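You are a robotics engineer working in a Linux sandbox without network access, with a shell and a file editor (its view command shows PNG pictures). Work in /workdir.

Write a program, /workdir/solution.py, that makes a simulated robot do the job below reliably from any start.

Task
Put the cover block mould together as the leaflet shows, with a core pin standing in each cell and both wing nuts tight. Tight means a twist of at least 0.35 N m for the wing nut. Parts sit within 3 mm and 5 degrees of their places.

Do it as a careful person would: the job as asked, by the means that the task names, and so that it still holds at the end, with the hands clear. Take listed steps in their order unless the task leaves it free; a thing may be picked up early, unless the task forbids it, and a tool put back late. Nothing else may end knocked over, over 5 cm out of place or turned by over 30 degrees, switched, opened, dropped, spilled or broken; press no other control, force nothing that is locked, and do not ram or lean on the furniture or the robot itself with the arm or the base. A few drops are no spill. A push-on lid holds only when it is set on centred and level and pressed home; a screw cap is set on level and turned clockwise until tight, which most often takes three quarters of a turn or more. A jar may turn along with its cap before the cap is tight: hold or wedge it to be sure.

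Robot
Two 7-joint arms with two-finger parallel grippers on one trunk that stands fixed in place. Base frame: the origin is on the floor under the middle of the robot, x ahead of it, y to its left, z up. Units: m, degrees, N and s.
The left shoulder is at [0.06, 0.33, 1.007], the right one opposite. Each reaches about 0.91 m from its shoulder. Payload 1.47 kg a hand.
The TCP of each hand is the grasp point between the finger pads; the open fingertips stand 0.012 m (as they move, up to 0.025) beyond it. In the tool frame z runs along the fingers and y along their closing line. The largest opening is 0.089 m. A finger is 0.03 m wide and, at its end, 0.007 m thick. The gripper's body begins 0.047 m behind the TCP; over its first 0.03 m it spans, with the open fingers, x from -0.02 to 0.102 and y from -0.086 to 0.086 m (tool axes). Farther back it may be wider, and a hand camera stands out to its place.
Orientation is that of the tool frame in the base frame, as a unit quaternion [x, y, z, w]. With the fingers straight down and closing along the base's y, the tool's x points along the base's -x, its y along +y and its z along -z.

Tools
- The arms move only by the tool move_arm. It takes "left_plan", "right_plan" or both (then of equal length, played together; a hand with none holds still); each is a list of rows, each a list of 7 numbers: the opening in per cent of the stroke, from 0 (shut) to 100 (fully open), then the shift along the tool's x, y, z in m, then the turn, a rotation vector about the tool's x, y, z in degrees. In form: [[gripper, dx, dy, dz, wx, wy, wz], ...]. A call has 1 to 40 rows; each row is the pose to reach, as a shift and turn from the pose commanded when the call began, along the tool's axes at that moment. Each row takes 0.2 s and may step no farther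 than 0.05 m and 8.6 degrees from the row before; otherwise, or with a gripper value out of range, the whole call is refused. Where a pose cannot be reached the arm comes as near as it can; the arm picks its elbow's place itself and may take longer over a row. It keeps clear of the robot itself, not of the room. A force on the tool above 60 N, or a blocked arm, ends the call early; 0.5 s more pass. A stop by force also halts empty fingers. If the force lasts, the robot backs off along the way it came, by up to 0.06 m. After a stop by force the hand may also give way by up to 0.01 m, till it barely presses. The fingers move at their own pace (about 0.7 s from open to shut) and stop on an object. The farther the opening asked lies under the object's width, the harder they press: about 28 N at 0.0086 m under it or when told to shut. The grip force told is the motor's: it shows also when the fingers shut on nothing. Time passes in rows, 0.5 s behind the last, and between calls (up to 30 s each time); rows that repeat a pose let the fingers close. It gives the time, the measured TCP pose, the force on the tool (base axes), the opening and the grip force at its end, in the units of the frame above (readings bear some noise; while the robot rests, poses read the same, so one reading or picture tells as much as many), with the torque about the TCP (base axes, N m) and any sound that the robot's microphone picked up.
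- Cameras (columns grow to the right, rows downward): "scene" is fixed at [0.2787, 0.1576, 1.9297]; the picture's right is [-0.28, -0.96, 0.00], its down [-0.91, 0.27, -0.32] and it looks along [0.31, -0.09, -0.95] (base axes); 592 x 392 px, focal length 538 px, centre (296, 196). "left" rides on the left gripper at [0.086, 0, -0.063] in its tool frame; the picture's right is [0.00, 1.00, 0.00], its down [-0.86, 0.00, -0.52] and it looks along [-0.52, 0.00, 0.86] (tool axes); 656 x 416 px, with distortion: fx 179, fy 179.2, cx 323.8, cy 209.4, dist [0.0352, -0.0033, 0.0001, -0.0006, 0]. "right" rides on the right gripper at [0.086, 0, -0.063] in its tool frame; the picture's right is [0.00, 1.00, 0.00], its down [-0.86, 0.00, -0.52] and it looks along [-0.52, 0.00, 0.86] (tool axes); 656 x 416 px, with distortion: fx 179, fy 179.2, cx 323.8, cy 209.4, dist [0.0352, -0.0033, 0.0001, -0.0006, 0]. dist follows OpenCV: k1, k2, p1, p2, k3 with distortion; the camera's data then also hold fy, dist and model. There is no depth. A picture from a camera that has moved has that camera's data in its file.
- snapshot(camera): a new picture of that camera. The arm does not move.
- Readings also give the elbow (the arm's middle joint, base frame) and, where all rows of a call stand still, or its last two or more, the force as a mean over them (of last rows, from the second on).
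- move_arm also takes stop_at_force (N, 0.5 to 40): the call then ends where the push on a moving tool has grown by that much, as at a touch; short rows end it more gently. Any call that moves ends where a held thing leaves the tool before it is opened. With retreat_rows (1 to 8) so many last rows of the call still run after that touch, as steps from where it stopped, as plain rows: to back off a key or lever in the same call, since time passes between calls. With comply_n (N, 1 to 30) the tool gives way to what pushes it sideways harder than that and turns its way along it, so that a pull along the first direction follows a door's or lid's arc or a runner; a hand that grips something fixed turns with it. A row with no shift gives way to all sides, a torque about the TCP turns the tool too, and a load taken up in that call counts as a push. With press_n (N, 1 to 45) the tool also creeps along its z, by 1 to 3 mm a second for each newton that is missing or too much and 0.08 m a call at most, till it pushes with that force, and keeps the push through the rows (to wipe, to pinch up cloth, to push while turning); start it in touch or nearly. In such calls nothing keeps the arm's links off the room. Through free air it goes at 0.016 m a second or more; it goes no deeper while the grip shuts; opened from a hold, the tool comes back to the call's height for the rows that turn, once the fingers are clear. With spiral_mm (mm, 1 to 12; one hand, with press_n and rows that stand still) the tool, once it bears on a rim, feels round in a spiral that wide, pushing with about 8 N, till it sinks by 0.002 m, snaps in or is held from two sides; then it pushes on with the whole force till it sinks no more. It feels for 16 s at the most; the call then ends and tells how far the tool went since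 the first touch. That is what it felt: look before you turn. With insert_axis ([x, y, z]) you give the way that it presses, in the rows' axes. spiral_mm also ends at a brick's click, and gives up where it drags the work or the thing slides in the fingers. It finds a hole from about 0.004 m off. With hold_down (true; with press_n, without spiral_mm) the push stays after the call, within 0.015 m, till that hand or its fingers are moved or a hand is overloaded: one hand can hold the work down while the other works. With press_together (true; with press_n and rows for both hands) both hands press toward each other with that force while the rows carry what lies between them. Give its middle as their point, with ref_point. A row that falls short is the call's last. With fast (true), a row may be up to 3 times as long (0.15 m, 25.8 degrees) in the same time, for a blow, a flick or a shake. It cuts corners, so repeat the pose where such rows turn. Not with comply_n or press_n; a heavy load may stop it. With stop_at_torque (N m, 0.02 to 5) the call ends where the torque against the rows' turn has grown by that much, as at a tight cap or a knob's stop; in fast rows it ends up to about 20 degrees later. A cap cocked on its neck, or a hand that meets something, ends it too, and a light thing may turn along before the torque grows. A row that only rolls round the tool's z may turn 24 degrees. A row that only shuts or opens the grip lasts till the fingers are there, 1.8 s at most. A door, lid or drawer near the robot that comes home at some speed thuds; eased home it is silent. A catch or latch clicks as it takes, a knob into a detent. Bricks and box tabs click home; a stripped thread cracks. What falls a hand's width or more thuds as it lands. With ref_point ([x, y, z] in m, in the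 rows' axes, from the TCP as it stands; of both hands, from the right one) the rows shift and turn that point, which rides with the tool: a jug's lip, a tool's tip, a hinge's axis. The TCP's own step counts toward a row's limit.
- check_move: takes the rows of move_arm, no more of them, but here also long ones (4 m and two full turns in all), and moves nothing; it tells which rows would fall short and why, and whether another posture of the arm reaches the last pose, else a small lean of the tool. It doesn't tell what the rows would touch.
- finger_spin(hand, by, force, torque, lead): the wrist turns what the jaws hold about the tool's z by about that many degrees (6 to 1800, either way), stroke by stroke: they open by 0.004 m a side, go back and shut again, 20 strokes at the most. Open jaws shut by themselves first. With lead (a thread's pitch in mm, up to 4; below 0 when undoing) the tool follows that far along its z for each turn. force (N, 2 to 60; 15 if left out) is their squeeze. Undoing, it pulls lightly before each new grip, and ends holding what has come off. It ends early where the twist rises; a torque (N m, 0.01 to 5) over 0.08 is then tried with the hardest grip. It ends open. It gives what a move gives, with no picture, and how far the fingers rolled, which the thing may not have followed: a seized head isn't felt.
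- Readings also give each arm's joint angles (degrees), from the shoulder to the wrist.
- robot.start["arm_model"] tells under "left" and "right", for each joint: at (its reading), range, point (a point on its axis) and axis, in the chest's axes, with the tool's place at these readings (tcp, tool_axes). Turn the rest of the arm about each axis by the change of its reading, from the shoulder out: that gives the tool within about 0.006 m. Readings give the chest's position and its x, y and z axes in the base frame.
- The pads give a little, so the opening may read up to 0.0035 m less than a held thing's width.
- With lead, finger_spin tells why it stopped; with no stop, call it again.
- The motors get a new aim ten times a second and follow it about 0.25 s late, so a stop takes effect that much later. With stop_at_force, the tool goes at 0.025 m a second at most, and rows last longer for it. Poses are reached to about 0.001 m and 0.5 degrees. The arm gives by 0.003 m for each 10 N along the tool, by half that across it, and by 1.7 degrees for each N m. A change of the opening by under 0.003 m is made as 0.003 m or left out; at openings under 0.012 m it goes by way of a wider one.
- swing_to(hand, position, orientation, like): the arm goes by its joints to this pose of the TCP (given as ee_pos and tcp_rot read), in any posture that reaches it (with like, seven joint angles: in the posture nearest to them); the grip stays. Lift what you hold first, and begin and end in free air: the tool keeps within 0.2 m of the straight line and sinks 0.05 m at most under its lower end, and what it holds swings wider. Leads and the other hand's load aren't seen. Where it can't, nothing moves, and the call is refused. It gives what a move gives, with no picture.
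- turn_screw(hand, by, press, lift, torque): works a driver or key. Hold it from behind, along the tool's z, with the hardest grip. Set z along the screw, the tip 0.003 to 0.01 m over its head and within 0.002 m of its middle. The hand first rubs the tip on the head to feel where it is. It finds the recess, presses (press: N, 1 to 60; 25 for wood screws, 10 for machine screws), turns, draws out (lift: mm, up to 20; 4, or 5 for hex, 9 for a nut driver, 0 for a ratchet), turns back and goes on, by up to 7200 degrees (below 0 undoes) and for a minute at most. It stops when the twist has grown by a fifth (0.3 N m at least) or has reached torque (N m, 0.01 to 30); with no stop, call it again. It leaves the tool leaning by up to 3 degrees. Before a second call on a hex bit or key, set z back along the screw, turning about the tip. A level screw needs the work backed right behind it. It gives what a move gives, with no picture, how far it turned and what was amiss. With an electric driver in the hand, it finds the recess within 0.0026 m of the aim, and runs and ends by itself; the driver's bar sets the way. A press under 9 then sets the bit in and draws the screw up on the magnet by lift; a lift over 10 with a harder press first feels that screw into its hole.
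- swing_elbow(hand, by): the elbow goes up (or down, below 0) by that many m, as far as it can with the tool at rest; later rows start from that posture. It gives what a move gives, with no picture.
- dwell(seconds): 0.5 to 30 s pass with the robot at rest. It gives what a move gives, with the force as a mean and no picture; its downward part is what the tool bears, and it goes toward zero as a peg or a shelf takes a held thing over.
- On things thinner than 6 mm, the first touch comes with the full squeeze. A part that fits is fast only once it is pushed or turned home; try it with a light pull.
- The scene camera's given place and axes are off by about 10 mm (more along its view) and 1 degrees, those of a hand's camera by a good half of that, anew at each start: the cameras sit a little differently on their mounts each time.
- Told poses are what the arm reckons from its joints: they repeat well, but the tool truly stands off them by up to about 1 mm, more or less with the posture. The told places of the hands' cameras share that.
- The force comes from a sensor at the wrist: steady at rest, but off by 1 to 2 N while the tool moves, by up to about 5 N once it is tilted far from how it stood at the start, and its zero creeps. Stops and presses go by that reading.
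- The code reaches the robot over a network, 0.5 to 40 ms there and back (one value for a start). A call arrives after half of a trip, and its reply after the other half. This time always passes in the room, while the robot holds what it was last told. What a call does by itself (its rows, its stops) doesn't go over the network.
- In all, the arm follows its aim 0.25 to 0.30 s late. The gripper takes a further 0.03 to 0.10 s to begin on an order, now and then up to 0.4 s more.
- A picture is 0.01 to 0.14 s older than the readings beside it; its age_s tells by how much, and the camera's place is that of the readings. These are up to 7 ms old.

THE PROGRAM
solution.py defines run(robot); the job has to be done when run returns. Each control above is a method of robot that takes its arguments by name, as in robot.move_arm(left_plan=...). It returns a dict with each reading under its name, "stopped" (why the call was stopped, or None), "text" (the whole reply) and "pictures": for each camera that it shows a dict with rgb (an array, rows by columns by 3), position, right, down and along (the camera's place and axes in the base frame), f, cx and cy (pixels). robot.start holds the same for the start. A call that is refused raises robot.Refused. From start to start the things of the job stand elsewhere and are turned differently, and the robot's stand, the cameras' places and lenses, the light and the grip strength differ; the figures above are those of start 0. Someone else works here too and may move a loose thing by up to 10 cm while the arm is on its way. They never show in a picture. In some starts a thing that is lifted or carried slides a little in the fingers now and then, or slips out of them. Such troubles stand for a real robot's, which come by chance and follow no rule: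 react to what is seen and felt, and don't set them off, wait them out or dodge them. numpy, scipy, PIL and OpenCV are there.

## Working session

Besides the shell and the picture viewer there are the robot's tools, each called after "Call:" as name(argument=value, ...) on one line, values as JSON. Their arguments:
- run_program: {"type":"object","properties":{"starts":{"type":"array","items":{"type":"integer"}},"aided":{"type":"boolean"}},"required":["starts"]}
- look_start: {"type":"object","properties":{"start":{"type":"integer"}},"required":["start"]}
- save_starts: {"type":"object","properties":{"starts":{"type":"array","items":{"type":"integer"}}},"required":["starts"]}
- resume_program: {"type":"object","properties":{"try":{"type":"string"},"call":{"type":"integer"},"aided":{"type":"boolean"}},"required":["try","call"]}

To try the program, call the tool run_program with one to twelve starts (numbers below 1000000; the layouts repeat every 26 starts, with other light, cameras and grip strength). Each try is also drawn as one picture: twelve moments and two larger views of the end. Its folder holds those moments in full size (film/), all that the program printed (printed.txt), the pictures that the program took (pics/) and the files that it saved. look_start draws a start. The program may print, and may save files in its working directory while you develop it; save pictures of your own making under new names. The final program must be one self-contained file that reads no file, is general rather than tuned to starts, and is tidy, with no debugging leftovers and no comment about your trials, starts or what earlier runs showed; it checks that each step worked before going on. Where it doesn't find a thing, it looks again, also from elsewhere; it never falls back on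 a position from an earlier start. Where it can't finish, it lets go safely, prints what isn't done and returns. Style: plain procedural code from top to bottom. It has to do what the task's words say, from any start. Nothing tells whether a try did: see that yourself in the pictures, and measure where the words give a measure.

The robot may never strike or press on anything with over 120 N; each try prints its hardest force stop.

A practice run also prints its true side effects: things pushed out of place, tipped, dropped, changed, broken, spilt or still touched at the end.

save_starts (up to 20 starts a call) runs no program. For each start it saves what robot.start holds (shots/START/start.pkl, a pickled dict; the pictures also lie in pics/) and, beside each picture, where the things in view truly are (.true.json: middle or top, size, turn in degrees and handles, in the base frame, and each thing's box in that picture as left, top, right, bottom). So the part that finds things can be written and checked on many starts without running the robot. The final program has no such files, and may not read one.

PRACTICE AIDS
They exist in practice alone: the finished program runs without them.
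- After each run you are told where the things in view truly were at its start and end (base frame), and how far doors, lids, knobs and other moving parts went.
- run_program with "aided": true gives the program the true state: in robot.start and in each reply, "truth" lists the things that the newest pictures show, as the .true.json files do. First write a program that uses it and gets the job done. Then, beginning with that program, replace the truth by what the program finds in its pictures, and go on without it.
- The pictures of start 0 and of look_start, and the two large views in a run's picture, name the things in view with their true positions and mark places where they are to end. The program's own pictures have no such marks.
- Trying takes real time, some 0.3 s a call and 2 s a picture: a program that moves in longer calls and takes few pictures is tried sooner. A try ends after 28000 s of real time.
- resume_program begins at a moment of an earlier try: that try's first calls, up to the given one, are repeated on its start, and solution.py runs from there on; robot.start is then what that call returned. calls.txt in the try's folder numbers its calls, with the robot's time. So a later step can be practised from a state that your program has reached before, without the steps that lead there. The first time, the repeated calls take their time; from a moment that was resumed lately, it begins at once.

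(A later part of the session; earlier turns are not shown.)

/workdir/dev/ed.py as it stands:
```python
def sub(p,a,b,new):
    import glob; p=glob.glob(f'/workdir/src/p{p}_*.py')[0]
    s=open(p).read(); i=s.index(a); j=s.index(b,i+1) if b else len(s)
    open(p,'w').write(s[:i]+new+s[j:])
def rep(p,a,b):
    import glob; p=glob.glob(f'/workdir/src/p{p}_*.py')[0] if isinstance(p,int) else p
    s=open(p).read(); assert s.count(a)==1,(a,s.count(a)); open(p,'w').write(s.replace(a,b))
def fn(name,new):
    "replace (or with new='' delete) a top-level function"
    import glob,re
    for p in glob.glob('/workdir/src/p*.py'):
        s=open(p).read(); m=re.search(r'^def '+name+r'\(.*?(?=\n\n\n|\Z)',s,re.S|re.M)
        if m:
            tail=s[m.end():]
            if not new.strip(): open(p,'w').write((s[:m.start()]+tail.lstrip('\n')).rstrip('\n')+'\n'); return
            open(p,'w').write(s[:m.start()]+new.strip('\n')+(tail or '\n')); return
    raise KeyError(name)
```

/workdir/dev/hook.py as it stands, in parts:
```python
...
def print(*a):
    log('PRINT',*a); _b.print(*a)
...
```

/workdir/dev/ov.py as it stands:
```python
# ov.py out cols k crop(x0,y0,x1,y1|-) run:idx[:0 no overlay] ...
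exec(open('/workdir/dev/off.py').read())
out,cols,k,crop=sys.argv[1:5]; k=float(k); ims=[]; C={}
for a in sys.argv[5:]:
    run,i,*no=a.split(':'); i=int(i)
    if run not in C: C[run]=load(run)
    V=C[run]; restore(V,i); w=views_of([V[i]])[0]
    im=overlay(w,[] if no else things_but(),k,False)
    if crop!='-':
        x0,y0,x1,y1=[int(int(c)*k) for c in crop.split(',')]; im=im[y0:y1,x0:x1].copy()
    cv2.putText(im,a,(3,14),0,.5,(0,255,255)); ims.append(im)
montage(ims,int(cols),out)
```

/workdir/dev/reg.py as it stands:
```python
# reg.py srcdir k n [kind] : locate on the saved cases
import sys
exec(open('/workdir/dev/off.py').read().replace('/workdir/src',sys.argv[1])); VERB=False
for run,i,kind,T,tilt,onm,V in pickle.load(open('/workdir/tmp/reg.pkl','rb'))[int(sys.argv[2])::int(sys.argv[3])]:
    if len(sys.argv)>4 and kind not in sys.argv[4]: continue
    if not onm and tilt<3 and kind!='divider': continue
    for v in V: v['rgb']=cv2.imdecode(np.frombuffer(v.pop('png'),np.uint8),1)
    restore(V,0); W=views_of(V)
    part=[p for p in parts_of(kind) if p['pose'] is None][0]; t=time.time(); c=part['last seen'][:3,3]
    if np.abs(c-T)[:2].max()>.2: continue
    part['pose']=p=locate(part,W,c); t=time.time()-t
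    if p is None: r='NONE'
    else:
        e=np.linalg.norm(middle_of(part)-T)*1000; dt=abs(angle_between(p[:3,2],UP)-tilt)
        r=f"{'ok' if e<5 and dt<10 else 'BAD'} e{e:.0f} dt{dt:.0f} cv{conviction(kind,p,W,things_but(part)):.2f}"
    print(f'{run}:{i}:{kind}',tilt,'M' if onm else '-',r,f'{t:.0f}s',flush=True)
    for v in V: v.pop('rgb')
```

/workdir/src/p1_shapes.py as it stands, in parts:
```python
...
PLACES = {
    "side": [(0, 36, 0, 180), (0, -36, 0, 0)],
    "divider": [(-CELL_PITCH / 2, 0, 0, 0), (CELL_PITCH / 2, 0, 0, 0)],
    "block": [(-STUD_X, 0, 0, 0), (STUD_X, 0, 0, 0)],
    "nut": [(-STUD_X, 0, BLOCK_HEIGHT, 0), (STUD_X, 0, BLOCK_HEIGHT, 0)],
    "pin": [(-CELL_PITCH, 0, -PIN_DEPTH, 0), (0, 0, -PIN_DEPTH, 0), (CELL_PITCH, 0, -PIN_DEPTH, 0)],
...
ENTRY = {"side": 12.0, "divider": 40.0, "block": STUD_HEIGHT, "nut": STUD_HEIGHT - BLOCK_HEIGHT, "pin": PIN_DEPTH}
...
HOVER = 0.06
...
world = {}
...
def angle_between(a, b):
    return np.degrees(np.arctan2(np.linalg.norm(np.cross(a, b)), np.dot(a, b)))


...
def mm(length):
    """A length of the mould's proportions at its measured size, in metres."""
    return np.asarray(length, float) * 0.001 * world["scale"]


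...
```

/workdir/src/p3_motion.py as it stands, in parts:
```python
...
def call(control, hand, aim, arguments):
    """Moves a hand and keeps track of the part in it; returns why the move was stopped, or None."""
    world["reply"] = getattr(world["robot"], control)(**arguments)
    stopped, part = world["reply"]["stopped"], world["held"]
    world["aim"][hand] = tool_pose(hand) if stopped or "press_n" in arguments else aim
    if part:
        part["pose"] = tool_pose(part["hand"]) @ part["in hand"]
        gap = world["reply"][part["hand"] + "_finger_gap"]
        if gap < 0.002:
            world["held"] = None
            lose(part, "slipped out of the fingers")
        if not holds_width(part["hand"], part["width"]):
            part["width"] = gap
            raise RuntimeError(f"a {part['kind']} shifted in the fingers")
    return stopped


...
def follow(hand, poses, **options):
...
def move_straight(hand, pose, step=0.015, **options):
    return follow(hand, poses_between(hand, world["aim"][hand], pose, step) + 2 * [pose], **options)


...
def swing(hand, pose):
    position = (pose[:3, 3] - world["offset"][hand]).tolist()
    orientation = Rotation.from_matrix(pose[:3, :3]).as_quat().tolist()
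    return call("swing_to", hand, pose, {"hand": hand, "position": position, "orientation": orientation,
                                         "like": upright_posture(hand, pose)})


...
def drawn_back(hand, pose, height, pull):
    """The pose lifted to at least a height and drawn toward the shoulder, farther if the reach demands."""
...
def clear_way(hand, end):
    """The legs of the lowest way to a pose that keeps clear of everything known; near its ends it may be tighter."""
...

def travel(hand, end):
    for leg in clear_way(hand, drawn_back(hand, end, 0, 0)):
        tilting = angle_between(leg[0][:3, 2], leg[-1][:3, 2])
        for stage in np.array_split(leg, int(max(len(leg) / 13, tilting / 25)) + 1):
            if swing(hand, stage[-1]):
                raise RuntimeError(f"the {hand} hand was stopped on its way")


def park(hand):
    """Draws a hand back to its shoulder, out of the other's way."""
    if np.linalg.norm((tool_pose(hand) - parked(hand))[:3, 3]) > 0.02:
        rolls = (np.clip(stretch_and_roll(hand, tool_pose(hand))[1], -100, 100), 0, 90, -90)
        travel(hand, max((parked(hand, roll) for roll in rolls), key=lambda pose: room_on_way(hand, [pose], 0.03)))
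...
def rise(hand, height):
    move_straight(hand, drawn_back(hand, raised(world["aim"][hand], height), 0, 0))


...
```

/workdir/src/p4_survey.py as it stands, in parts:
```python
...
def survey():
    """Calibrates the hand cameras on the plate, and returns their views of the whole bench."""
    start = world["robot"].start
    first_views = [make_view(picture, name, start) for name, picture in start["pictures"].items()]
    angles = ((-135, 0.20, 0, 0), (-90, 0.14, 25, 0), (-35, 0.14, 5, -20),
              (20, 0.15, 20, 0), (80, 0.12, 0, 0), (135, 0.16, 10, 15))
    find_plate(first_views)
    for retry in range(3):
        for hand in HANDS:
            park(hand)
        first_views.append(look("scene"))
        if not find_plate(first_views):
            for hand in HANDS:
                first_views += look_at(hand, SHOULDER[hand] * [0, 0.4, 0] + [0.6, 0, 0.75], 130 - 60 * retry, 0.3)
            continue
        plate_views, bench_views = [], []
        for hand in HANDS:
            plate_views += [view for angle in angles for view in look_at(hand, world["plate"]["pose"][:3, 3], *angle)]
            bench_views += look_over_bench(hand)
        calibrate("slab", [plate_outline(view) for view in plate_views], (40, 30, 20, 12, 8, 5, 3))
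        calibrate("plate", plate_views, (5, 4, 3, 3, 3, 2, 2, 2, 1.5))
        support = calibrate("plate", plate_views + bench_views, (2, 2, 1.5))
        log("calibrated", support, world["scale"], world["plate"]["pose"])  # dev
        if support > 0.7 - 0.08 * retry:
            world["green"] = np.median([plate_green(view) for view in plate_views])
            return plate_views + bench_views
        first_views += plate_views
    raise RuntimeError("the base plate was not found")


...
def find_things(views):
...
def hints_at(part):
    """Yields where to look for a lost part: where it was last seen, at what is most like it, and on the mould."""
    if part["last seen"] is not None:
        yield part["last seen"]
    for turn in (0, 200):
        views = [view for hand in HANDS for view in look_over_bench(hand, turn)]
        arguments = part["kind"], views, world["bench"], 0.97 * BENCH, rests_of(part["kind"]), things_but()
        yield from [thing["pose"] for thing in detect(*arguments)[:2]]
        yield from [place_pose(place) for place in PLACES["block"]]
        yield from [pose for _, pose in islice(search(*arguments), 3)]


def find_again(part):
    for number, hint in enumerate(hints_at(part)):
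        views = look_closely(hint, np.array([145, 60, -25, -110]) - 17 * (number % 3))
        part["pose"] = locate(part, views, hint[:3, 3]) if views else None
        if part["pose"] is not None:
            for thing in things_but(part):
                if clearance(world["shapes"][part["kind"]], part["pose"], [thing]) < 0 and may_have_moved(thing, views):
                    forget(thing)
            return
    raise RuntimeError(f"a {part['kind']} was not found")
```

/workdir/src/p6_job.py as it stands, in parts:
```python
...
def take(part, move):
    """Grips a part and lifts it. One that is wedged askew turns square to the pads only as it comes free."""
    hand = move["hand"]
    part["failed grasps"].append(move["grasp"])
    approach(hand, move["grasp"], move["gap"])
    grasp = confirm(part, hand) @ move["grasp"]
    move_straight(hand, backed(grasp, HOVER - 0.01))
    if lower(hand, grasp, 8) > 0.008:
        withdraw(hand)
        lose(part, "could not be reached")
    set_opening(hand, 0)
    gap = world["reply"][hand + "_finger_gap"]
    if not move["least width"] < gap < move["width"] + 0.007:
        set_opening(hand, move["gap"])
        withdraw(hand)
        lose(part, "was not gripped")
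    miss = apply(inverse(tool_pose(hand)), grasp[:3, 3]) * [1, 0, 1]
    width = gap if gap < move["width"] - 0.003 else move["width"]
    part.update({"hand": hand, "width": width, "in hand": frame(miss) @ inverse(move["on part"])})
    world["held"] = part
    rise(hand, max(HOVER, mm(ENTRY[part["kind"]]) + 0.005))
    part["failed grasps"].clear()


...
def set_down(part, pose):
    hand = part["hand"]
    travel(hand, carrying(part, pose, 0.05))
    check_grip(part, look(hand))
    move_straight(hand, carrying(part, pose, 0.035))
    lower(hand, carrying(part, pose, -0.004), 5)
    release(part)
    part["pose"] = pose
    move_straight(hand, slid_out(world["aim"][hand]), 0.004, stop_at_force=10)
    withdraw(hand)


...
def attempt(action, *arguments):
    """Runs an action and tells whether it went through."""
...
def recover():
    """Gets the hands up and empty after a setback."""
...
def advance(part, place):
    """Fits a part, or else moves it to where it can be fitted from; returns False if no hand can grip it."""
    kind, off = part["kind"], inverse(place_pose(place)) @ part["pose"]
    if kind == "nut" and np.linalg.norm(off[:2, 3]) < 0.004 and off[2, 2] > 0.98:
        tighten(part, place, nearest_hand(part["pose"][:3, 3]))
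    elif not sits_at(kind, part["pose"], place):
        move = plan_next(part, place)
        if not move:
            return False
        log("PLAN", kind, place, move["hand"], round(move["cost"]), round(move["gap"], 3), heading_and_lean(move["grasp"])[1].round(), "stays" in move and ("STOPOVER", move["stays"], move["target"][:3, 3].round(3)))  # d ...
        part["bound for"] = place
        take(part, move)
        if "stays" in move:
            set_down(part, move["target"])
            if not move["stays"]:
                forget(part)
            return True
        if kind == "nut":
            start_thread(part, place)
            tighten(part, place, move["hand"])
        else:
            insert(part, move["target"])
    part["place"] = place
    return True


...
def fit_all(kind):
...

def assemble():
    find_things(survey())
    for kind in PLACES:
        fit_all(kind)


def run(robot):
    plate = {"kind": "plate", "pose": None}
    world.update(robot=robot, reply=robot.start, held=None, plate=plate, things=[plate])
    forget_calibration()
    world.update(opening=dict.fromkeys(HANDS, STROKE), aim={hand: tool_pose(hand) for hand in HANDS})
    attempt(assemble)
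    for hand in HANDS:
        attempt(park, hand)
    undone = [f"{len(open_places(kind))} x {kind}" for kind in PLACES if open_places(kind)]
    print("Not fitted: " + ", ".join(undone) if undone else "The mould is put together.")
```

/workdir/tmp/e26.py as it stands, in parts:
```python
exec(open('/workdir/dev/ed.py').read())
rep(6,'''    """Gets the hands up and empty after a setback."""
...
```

```bash
cd /workdir && python3 - <<'E'
exec(open('/workdir/dev/ed.py').read())
fn('travel','''def travel(hand, end):
    """Goes to a pose along a clear way: by the joints, or by rows where the arm finds no way for these."""
    for leg in clear_way(hand, drawn_back(hand, end, 0, 0)):
        tilting = angle_between(leg[0][:3, 2], leg[-1][:3, 2])
        for stage in np.array_split(leg, int(max(len(leg) / 13, tilting / 25)) + 1):
            try:
                stopped = swing(hand, stage[-1])
            except world["robot"].Refused:
                stopped = follow(hand, stage, stop_at_force=20)
            if stopped:
                raise RuntimeError(f"the {hand} hand was stopped on its way")
''')
rep(3,'''        if gap < 0.002:
''','''        if gap < 0.002 or "left the tool" in (stopped or ""):
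''')
rep(6,'''    rise(hand, max(HOVER, mm(ENTRY[part["kind"]]) + 0.005))
    part["failed grasps"].clear()
''','''    rise(hand, max(HOVER, mm(ENTRY[part["kind"]]) + 0.005))
''')
rep(6,'''    part["pose"] = pose
    move_straight(hand, slid_out''','''    part["pose"], part["failed grasps"] = pose, []
    move_straight(hand, slid_out''')
rep(6,'''    part["place"] = place
    return True''','''    part["place"], part["failed grasps"] = place, []
    return True''')
rep(4,'for turn in (0, 200):','for turn in (0, 200, 100):')
rep(4,'''raise RuntimeError(f"a {part['kind']} was not found")''','''raise LookupError(f"a {part['kind']} is nowhere on the bench")''')
rep(4,'''raise RuntimeError("the base plate was not found")''','''raise LookupError("the base plate was not found")''')
fn('assemble','')
rep(6,'''    attempt(assemble)
''','''    try:
        find_things(survey())
        for kind in PLACES:
            fit_all(kind)
    except (LookupError, RuntimeError, ValueError, robot.Refused) as reason:
        print("Giving up:", reason)
        recover()
''')
E
python3 dev/lint.py; cat dev/pr.py; python3 dev/ov.py tmp/a.png 2 3 230,110,430,260 038_start40:70:0 038_start40:72:0
```

```text
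UNDEFINED attempt setback
UNDEFINED run reason
unused top {'run'}
long lines [] total 1944
# pr.py run:firstidx:kind  locate then plan rescue; draws fingers
exec(open('/workdir/dev/off.py').read()); ims=[]; VERB=False
for a in sys.argv[1:]:
    run,i,kind=a.split(':'); i=int(i)
    V=load(run); restore(V,i); W=views_of([v for v in V[i:i+(3 if run<'026' else 4)] if v['tag']==V[i]['tag']])
    part=[p for p in parts_of(kind) if p['pose'] is None][0]; c=part['last seen'][:3,3]
    part['pose']=locate(part,W,c); t=time.time()
    m=plan_rescue(part); print(a,f'{time.time()-t:.0f}s',m and (m['hand'],round(m['cost']),round(m['taking']),round(m['width']*1000,1),np.round(heading_and_lean(m['grasp'])[0]),heading_and_lean(m['grasp'])[1].round()))
    th=[part]
    if m:
        world['shapes']['f']=make_shape([s for s in gripper_solids(m['width'])[0:4:3]],spacing=.001); th.append({'kind':'f','pose':m['grasp']})
    for w in W[:3]:
        k=3.3 if kind!='side' else 1.5; im=overlay(w,th[-1:],k,False); q=(w['size']-1-pixels_of(w,middle_of(part)))*k
        ims.append(np.uint8(255*(cv2.getRectSubPix(im,(270,240),tuple(map(float,q)))/255.)**.7))
montage(ims,6,'/workdir/tmp/a.png')
```

View /workdir/tmp/a.png

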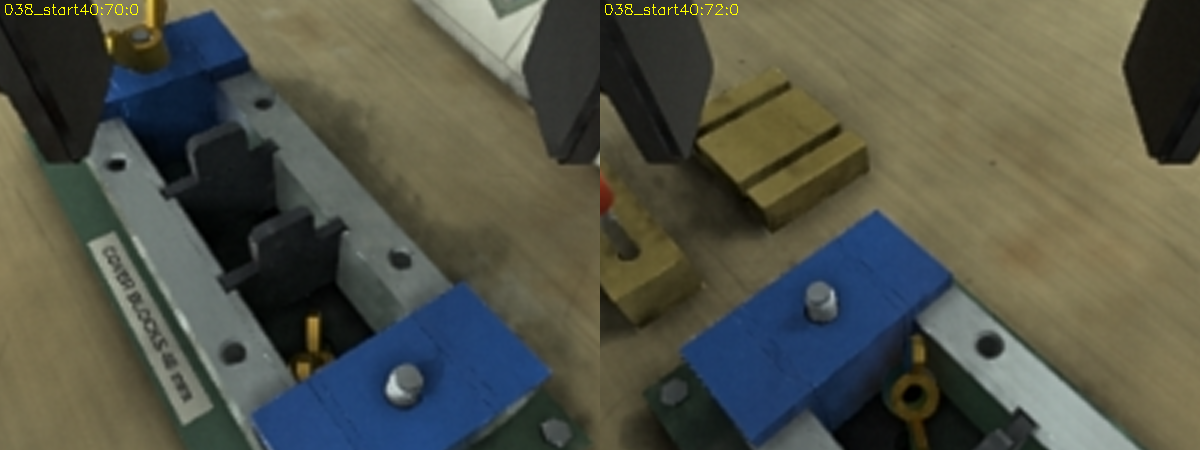

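```bash
cd /workdir && ls && cat build.sh && wc -l src/*.py && python3 dev/lint.py
```

```text
__pycache__
build.sh
dev
pics
runs
shots
solution.py
src
start0
tmp
#!/bin/bash
# build.sh dev|final [inject dict] [seed]
cd /workdir
if [ "$1" = final ]; then cat src/p*.py | grep -v '# dev$' > solution.py; else (cat src/p*.py dev/hook.py; echo "INJECT=dict(${2:-})"; echo "SEED=${3:-0}") > solution.py; fi
python3 -m py_compile solution.py && wc -l solution.py
  288 src/p1_shapes.py
  558 src/p2_vision.py
  255 src/p3_motion.py
  222 src/p4_survey.py
  259 src/p5_plan.py
  380 src/p6_job.py
 1962 total
UNDEFINED attempt setback
UNDEFINED run reason
unused top {'run'}
long lines [] total 1944
```

```bash
cd /workdir && cat src/p6_job.py
```

```text
# ---------------------------------------------------------------- handling the parts

def approach(hand, grasp, gap):
    park(other_hand(hand))
    set_opening(hand, gap)
    travel(hand, backed(grasp, HOVER))


def confirm(part, hand):
    """Looks whether the part is still where it was; returns the small correction to its pose."""
    known = part["pose"]
    slid_along = [known @ frame((slide, 0, 0)) for slide in np.linspace(-0.1, 0.1, 20) if part["kind"] == "side"]
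    seen = recognise(part, [known] + slid_along, [look(hand)], (0.003, 0.003, 0), (0, 0, 4))
    if seen is None or np.linalg.norm((seen - known)[:3, 3]) > 0.01:
        lose(part, "is no longer where it was")
    if part["kind"] == "pin" and known[2, 2] > 0.9:
        seen[:3, :3] = known[:3, :3]
    part["pose"] = seen
    return seen @ inverse(known)


def take(part, move):
    """Grips a part and lifts it. One that is wedged askew turns square to the pads only as it comes free."""
    hand = move["hand"]
    part["failed grasps"].append(move["grasp"])
    approach(hand, move["grasp"], move["gap"])
    grasp = confirm(part, hand) @ move["grasp"]
    move_straight(hand, backed(grasp, HOVER - 0.01))
    if lower(hand, grasp, 8) > 0.008:
        withdraw(hand)
        lose(part, "could not be reached")
    set_opening(hand, 0)
    gap = world["reply"][hand + "_finger_gap"]
    if not move["least width"] < gap < move["width"] + 0.007:
        set_opening(hand, move["gap"])
        withdraw(hand)
        lose(part, "was not gripped")
    miss = apply(inverse(tool_pose(hand)), grasp[:3, 3]) * [1, 0, 1]
    width = gap if gap < move["width"] - 0.003 else move["width"]
    part.update({"hand": hand, "width": width, "in hand": frame(miss) @ inverse(move["on part"])})
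    world["held"] = part
    rise(hand, max(HOVER, mm(ENTRY[part["kind"]]) + 0.005))


def drag(part):
    """Presses the shut fingertips on a part that cannot be gripped, and draws it into the open."""
    hand, touch, shift = plan_drag(part)
    log("PLAN drag", part["kind"], hand, heading_and_lean(touch)[1].round(), shift)  # dev
    part["failed grasps"].append(touch)
    approach(hand, raised(touch, 0.015), 0)
    touch = moved(touch, apply(confirm(part, hand), touch[:3, 3]) - touch[:3, 3])
    move_straight(hand, raised(touch, 0.015))
    lower(hand, raised(touch, -0.008), 4)
    pressed = raised(tool_pose(hand), -0.004)
    move_straight(hand, pressed, 0.002)
    move_straight(hand, moved(pressed, shift), 0.004, stop_at_force=30)
    forget(part)
    withdraw(hand)


def check_grip(part, view):
    """Measures how the part sits between the pads. Of a thin part, seen edge-on, only a slide down shows."""
    tool, leeway = tool_pose(part["hand"]), 1 if part["width"] > 0.008 else 0.05
    down = unit(tool[2, 1] * tool[:3, 1] - UP)
    axes = np.column_stack([np.cross(tool[:3, 1], down), tool[:3, 1], down])
    guesses = [moved(part["pose"], slide * down) for slide in np.arange(0, 0.027, 0.003)]
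    rocking = 3 if part["kind"] == "nut" else 0.3
    seen = recognise(part, guesses, [view], (0.002 * leeway, 0.0003, 0.003), (rocking, 4 * leeway, 0.3), axes)
    if seen is not None:
        log("   in hand change", np.round((inverse(tool) @ seen - part["in hand"])[:3, 3] * 1000, 1), turn_of(inverse(tool) @ seen @ inverse(part["in hand"])).round(1))  # dev
        part["pose"], part["in hand"] = seen, inverse(tool) @ seen


def carrying(part, pose, height=0.0):
    """The tool's pose that has the held part at a height over a pose."""
    return raised(pose, height) @ inverse(part["in hand"])


def release(part):
    world["held"] = None
    set_opening(part["hand"], release_gap(part["width"]))


def set_down(part, pose):
    hand = part["hand"]
    travel(hand, carrying(part, pose, 0.05))
    check_grip(part, look(hand))
    move_straight(hand, carrying(part, pose, 0.035))
    lower(hand, carrying(part, pose, -0.004), 5)
    release(part)
    part["pose"], part["failed grasps"] = pose, []
    move_straight(hand, slid_out(world["aim"][hand]), 0.004, stop_at_force=10)
    withdraw(hand)


def aim(part, target):
    """Brings the held part over its place; returns that place as the hand's own camera sees it from there."""
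    hand, plate, entry = part["hand"], world["plate"], mm(ENTRY[part["kind"]])
    move_straight(hand, carrying(part, target, entry + 0.015))
    view = look(hand)
    check_grip(part, view)
    seen = fit_pose("plate", plate["pose"], [view], things_but(plate), (0.001, 0.001, 0), (0, 0, 0.3), 0, (3, 2))[0]
    log("   plate", np.round((seen @ inverse(plate["pose"]) @ target - target)[:3, 3] * 1000, 1), turn_of(seen @ inverse(plate["pose"])).round(2))  # dev
    target = seen @ inverse(plate["pose"]) @ target
    move_straight(hand, carrying(part, target, entry + 0.006))
    return target


def let_pin_stand(pin, target):
    """Lets go of a pin gently. It has play in its hole; if it tips, it is gripped and set upright again."""
    hand, foot = pin["hand"], target[:3, 3]
    target = raised(target, (pin["pose"] - target)[2, 3])
    centred = carrying(pin, target)
    for regrips_left in range(5, -1, -1):
        move_straight(hand, carrying(pin, target))
        world["held"] = None
        set_opening(hand, pin["width"] + 0.001)
        release(pin)
        seen = recognise(pin, leanings(target), [look(hand)], (0.001, 0.001, 0.001), (2, 2, 0))
        if seen is None or angle_between(seen[:3, 2], UP) < 1.8 or not regrips_left:
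            return
        along_pads = turn_of(seen @ inverse(target)) @ centred[:3, 1] * centred[:3, 1]
        move_straight(hand, frame(foot, along_pads / 2) @ frame(-foot) @ centred)
        set_opening(hand, 0)
        guesses = [moved(target, turn=along_pads)] + leanings(target)
        seen = recognise(pin, guesses, [look(hand)], (0.001, 0.001, 0.001), (2, 2, 0))
        pin["in hand"] = inverse(tool_pose(hand)) @ (guesses[0] if seen is None else seen)
        world["held"] = pin


def insert(part, target):
    """Lowers the held part into its place, feeling for the way in where it meets a rim."""
    hand, entry = part["hand"], mm(ENTRY[part["kind"]])
    on_rim = max(entry / 2, 0.0065)
    travel(hand, carrying(part, target, world["plate"]["pose"][2, 3] + OVER_MOULD - target[2, 3]))
    for _ in range(2):
        seen = aim(part, target)
        home = carrying(part, seen, -0.003)
        short = lower(hand, home, 10)
        log("   short", round(short * 1000 - 3, 1))  # dev
        if short > 0.0065:
            short = lower(hand, home, 16)
            log("   short again", round(short * 1000 - 3, 1))  # dev
        if short > on_rim:
            follow(hand, [world["aim"][hand]] * 3, press_n=10, spiral_mm=4, insert_axis=(-UP @ home[:3, :3]).tolist())
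            short = lower(hand, raised(tool_pose(hand), home[2, 3] - tool_pose(hand)[2, 3]), 8)
            log("   short after spiral", round(short * 1000 - 3, 1))  # dev
        if short <= on_rim:
            if part["kind"] == "pin":
                let_pin_stand(part, seen)
            else:
                release(part)
            part["pose"] = target
            withdraw(hand)
            return
        rise(hand, entry + 0.018 - short)
    raise RuntimeError(f"a {part['kind']} did not go in")


def twist(hand, axis, angle, step, lead=0.0, **options):
    """Turns the hand clockwise about an upright axis, and lets it sink by lead for each full turn."""
    count = int(np.ceil(abs(angle) / step))
    start = frame(-axis) @ world["aim"][hand]
    return follow(hand, [frame(axis - lead * turn / 360 * UP, -turn * UP) @ start
                         for turn in angle * np.arange(1, count + 1) / count], **options)


def start_thread(nut, place):
    """Sets the held nut on its stud and gives it a half turn, until a light pull shows that it has caught."""
    hand, entry, stud = nut["hand"], mm(ENTRY["nut"]), place_pose(place)[:3, 3]
    heading = bearing(stud - SHOULDER[hand]) + TWIST_ROLL
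    target = frame(stud, bearing((tool_frame(stud, heading) @ nut["in hand"])[:3, 0]) * UP)
    for _ in range(3):
        travel(hand, carrying(nut, target, entry + 0.03))
        seen = aim(nut, target)
        axis = seen[:3, 3]
        lower(hand, carrying(nut, seen, entry - 0.008), 5)
        log("   nut short", round((nut["pose"][2, 3] - seen[2, 3] - entry) * 1000, 1))  # dev
        if twist(hand, axis, HALF_TURN, 8, mm(THREAD_PITCH) + 0.001, stop_at_torque=0.25):
            twist(hand, axis, -abs(wrap(heading - heading_of(hand))), 8, mm(THREAD_PITCH))
        elif move_straight(hand, raised(world["aim"][hand], 0.005), 0.001, stop_at_force=4):
            release(nut)
            nut["pose"] = frame(axis + entry * UP, (heading_of(hand) + 90) * UP)
            return
        rise(hand, 0.02)
    raise RuntimeError("a nut did not catch on its stud")


def wind_on(hand, axis, angle, snug):
    """Turns the gripped nut on, in small steps once it is snug; returns the twist that it then takes."""
    end, twists = heading_of(hand) - angle, [0.0, 0.0, 0.0]
    if snug or twist(hand, axis, angle, 12, mm(THREAD_PITCH), stop_at_torque=SNUG_TWIST):
        for _ in range(round((wrap(heading_of(hand) - end - 90) + 90) / 3)):
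            twist(hand, axis, 3, 3)
            twists.append(world["reply"][hand + "_moment"][2])
            if np.median(twists[-3:]) >= TIGHT_TWIST:
                break
        log("   twists", np.round(twists[3:], 2))  # dev
    return np.median(twists[-3:])


def tighten(nut, place, hand):
    """Winds a nut down its stud until it is tight. It is held by its hub, where the pads' edges drive the wings."""
    seat, wide = place_pose(place)[2, 3], release_gap(mm(WING_SPAN))
    axis, to_go = np.append(nut["pose"][:2, 3], seat), nut["pose"][2, 3] - seat
    end = bearing(axis - SHOULDER[hand]) - TWIST_ROLL
    angle, torque = min((bearing(nut["pose"][:3, 0]) - end - 10) % 180 + 10, HALF_TURN), 0.0
    for _ in range(24):
        hub = tool_frame(axis + (max(to_go + mm(0.6), mm(4)) + fingertip(mm(HUB_WIDTH))) * UP, end + angle)
        if np.linalg.norm((tool_pose(hand) - hub)[:3, 3]) > 0.03:
            approach(hand, hub, wide)
        twist(hand, axis, wrap(heading_of(hand) - end - 90) + 90 - angle, 22.5)
        move_straight(hand, hub)
        set_opening(hand, 0)
        on_stud = holds_width(hand, mm(HUB_WIDTH))
        if on_stud:
            torque = wind_on(hand, axis, angle, torque > SNUG_TWIST)
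        set_opening(hand, wide)
        to_go, angle = to_go - mm(THREAD_PITCH) * angle / 360, HALF_TURN
        if not on_stud or torque >= TIGHT_TWIST:
            break
    log("   to go", to_go)  # dev
    nut["pose"] = frame(axis, (heading_of(hand) + 20) * UP)
    rise(hand, HOVER)
    if torque < TIGHT_TWIST or to_go > 0.007:
        lose(nut, "did not come tight on its block")


def put_away(part):
    """Sets the held part down on a free spot, in whichever way its grip allows."""
    others = things_but(part)
    way = {"hand": part["hand"], "on part": inverse(part["in hand"]), "width": part["width"], "cost": 0, "taking": 0}
    for (turn, _), spot in product(stages_of(part["kind"]), free_spots([part["pose"][:3, 3]], others, 0.06)[:25]):
        for move in moves_to_spot(part, [way], turn, spot, others)[:1]:
            set_down(part, move["target"])
            forget(part)
            return


def let_down(part):
    """Lowers the held part onto whatever is under it, and lets go."""
    lower(part["hand"], raised(world["aim"][part["hand"]], -0.3), 5)
    release(part)
    forget(part)
    withdraw(part["hand"])


def lift_clear(hand):
    if tool_pose(hand)[2, 3] < world["bench"][2, 3] + 0.13:
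        move_straight(hand, drawn_back(hand, raised(tool_pose(hand), HOVER), 0, 0), 0.004, stop_at_force=20)


# ---------------------------------------------------------------- the job

def attempt(action, *arguments):
    """Runs an action and tells whether it went through."""
    try:
        action(*arguments)
        return True
    except (RuntimeError, ValueError, world["robot"].Refused) as setback:
        print("Setback:", setback)
        return False


def recover():
    """Gets the hands up and empty after a setback."""
    if world["held"]:
        attempt(set_opening, world["held"]["hand"], 0)
    for hand in HANDS:
        attempt(lift_clear, hand)
    for action in (put_away, put_away, let_down, let_down, release):
        if world["held"]:
            attempt(action, world["held"])


def pair_up(kind):
    """Pairs the loose parts of a kind with the open places; first come those that lie in the mould or are under way."""
    loose = [part for part in parts_of(kind) if part["place"] is None and part["pose"] is not None]
    places = open_places(kind)
    distances = np.array([[np.linalg.norm((place_pose(place) - part["pose"])[:2, 3]) for part in loose]
                          for place in places])
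    under_way = np.array([[part["bound for"] == place for part in loose] for place in places])
    costs = distances ** 2 - under_way - 2 * (distances < 0.03)
    pairs = sorted(zip(*linear_sum_assignment(costs)), key=lambda pair: min(costs[pair], 0.09 ** 2))
    return [(loose[column], places[row]) for row, column in pairs]


def advance(part, place):
    """Fits a part, or else moves it to where it can be fitted from; returns False if no hand can grip it."""
    kind, off = part["kind"], inverse(place_pose(place)) @ part["pose"]
    if kind == "nut" and np.linalg.norm(off[:2, 3]) < 0.004 and off[2, 2] > 0.98:
        tighten(part, place, nearest_hand(part["pose"][:3, 3]))
    elif not sits_at(kind, part["pose"], place):
        move = plan_next(part, place)
        if not move:
            return False
        log("PLAN", kind, place, move["hand"], round(move["cost"]), round(move["gap"], 3), heading_and_lean(move["grasp"])[1].round(), "stays" in move and ("STOPOVER", move["stays"], move["target"][:3, 3].round(3)))  # dev
        part["bound for"] = place
        take(part, move)
        if "stays" in move:
            set_down(part, move["target"])
            if not move["stays"]:
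                forget(part)
            return True
        if kind == "nut":
            start_thread(part, place)
            tighten(part, place, move["hand"])
        else:
            insert(part, move["target"])
    part["place"], part["failed grasps"] = place, []
    return True


def dislodge(part):
    """Brings a part that offers no proper grip into the open, by a makeshift grip or else by dragging it."""
    move = plan_rescue(part)
    log("PLAN rescue", part["kind"], move and (move["hand"], round(move["cost"]), round(move["width"], 4), heading_and_lean(move["grasp"])[1].round()))  # dev
    if move and (lies_on_mould(part) or move["cost"] < 220 + 60 * len(part["failed grasps"])):
        take(part, move)
        set_down(part, move["target"])
        forget(part)
    else:
        drag(part)


def lies_on_mould(part):
    return (np.abs(apply(inverse(world["plate"]["pose"]), middle_of(part))) < world["shapes"]["slab"]["half"])[:2].all()


def work_on(kind):
    for part in 2 * parts_of(kind):
        if part["pose"] is None:
            find_again(part)
    pairs = pair_up(kind)
    for part, place in pairs:
        if advance(part, place):
            return
        if lies_on_mould(part):
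            break
    dislodge(part)


def inspect(kind):
    """Looks whether the fitted parts of a kind sit in their places; those that do not count as lost."""
    views = look_closely(world["plate"]["pose"])
    for part in parts_of(kind):
        seen = seen_at(part, part["place"], views)
        if seen is None or not sits_at(kind, seen, part["place"]):
            print(f"Setback: a {kind} does not sit in its place")
            forget(part)


def fit_all(kind):
    for _ in range(len(PLACES[kind]) + SPARE_TRIES):
        if not attempt(work_on, kind):
            recover()
        if not open_places(kind) and kind != "nut":
            attempt(inspect, kind)
        if not open_places(kind):
            return
    raise RuntimeError(f"the {kind}s could not all be fitted")


def run(robot):
    plate = {"kind": "plate", "pose": None}
    world.update(robot=robot, reply=robot.start, held=None, plate=plate, things=[plate])
    forget_calibration()
    world.update(opening=dict.fromkeys(HANDS, STROKE), aim={hand: tool_pose(hand) for hand in HANDS})
    try:
        find_things(survey())
        for kind in PLACES:
            fit_all(kind)
    except (LookupError, RuntimeError, ValueError, robot.Refused) as reason:
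        print("Giving up:", reason)
        recover()
    for hand in HANDS:
        attempt(park, hand)
    undone = [f"{len(open_places(kind))} x {kind}" for kind in PLACES if open_places(kind)]
    print("Not fitted: " + ", ".join(undone) if undone else "The mould is put together.")
```

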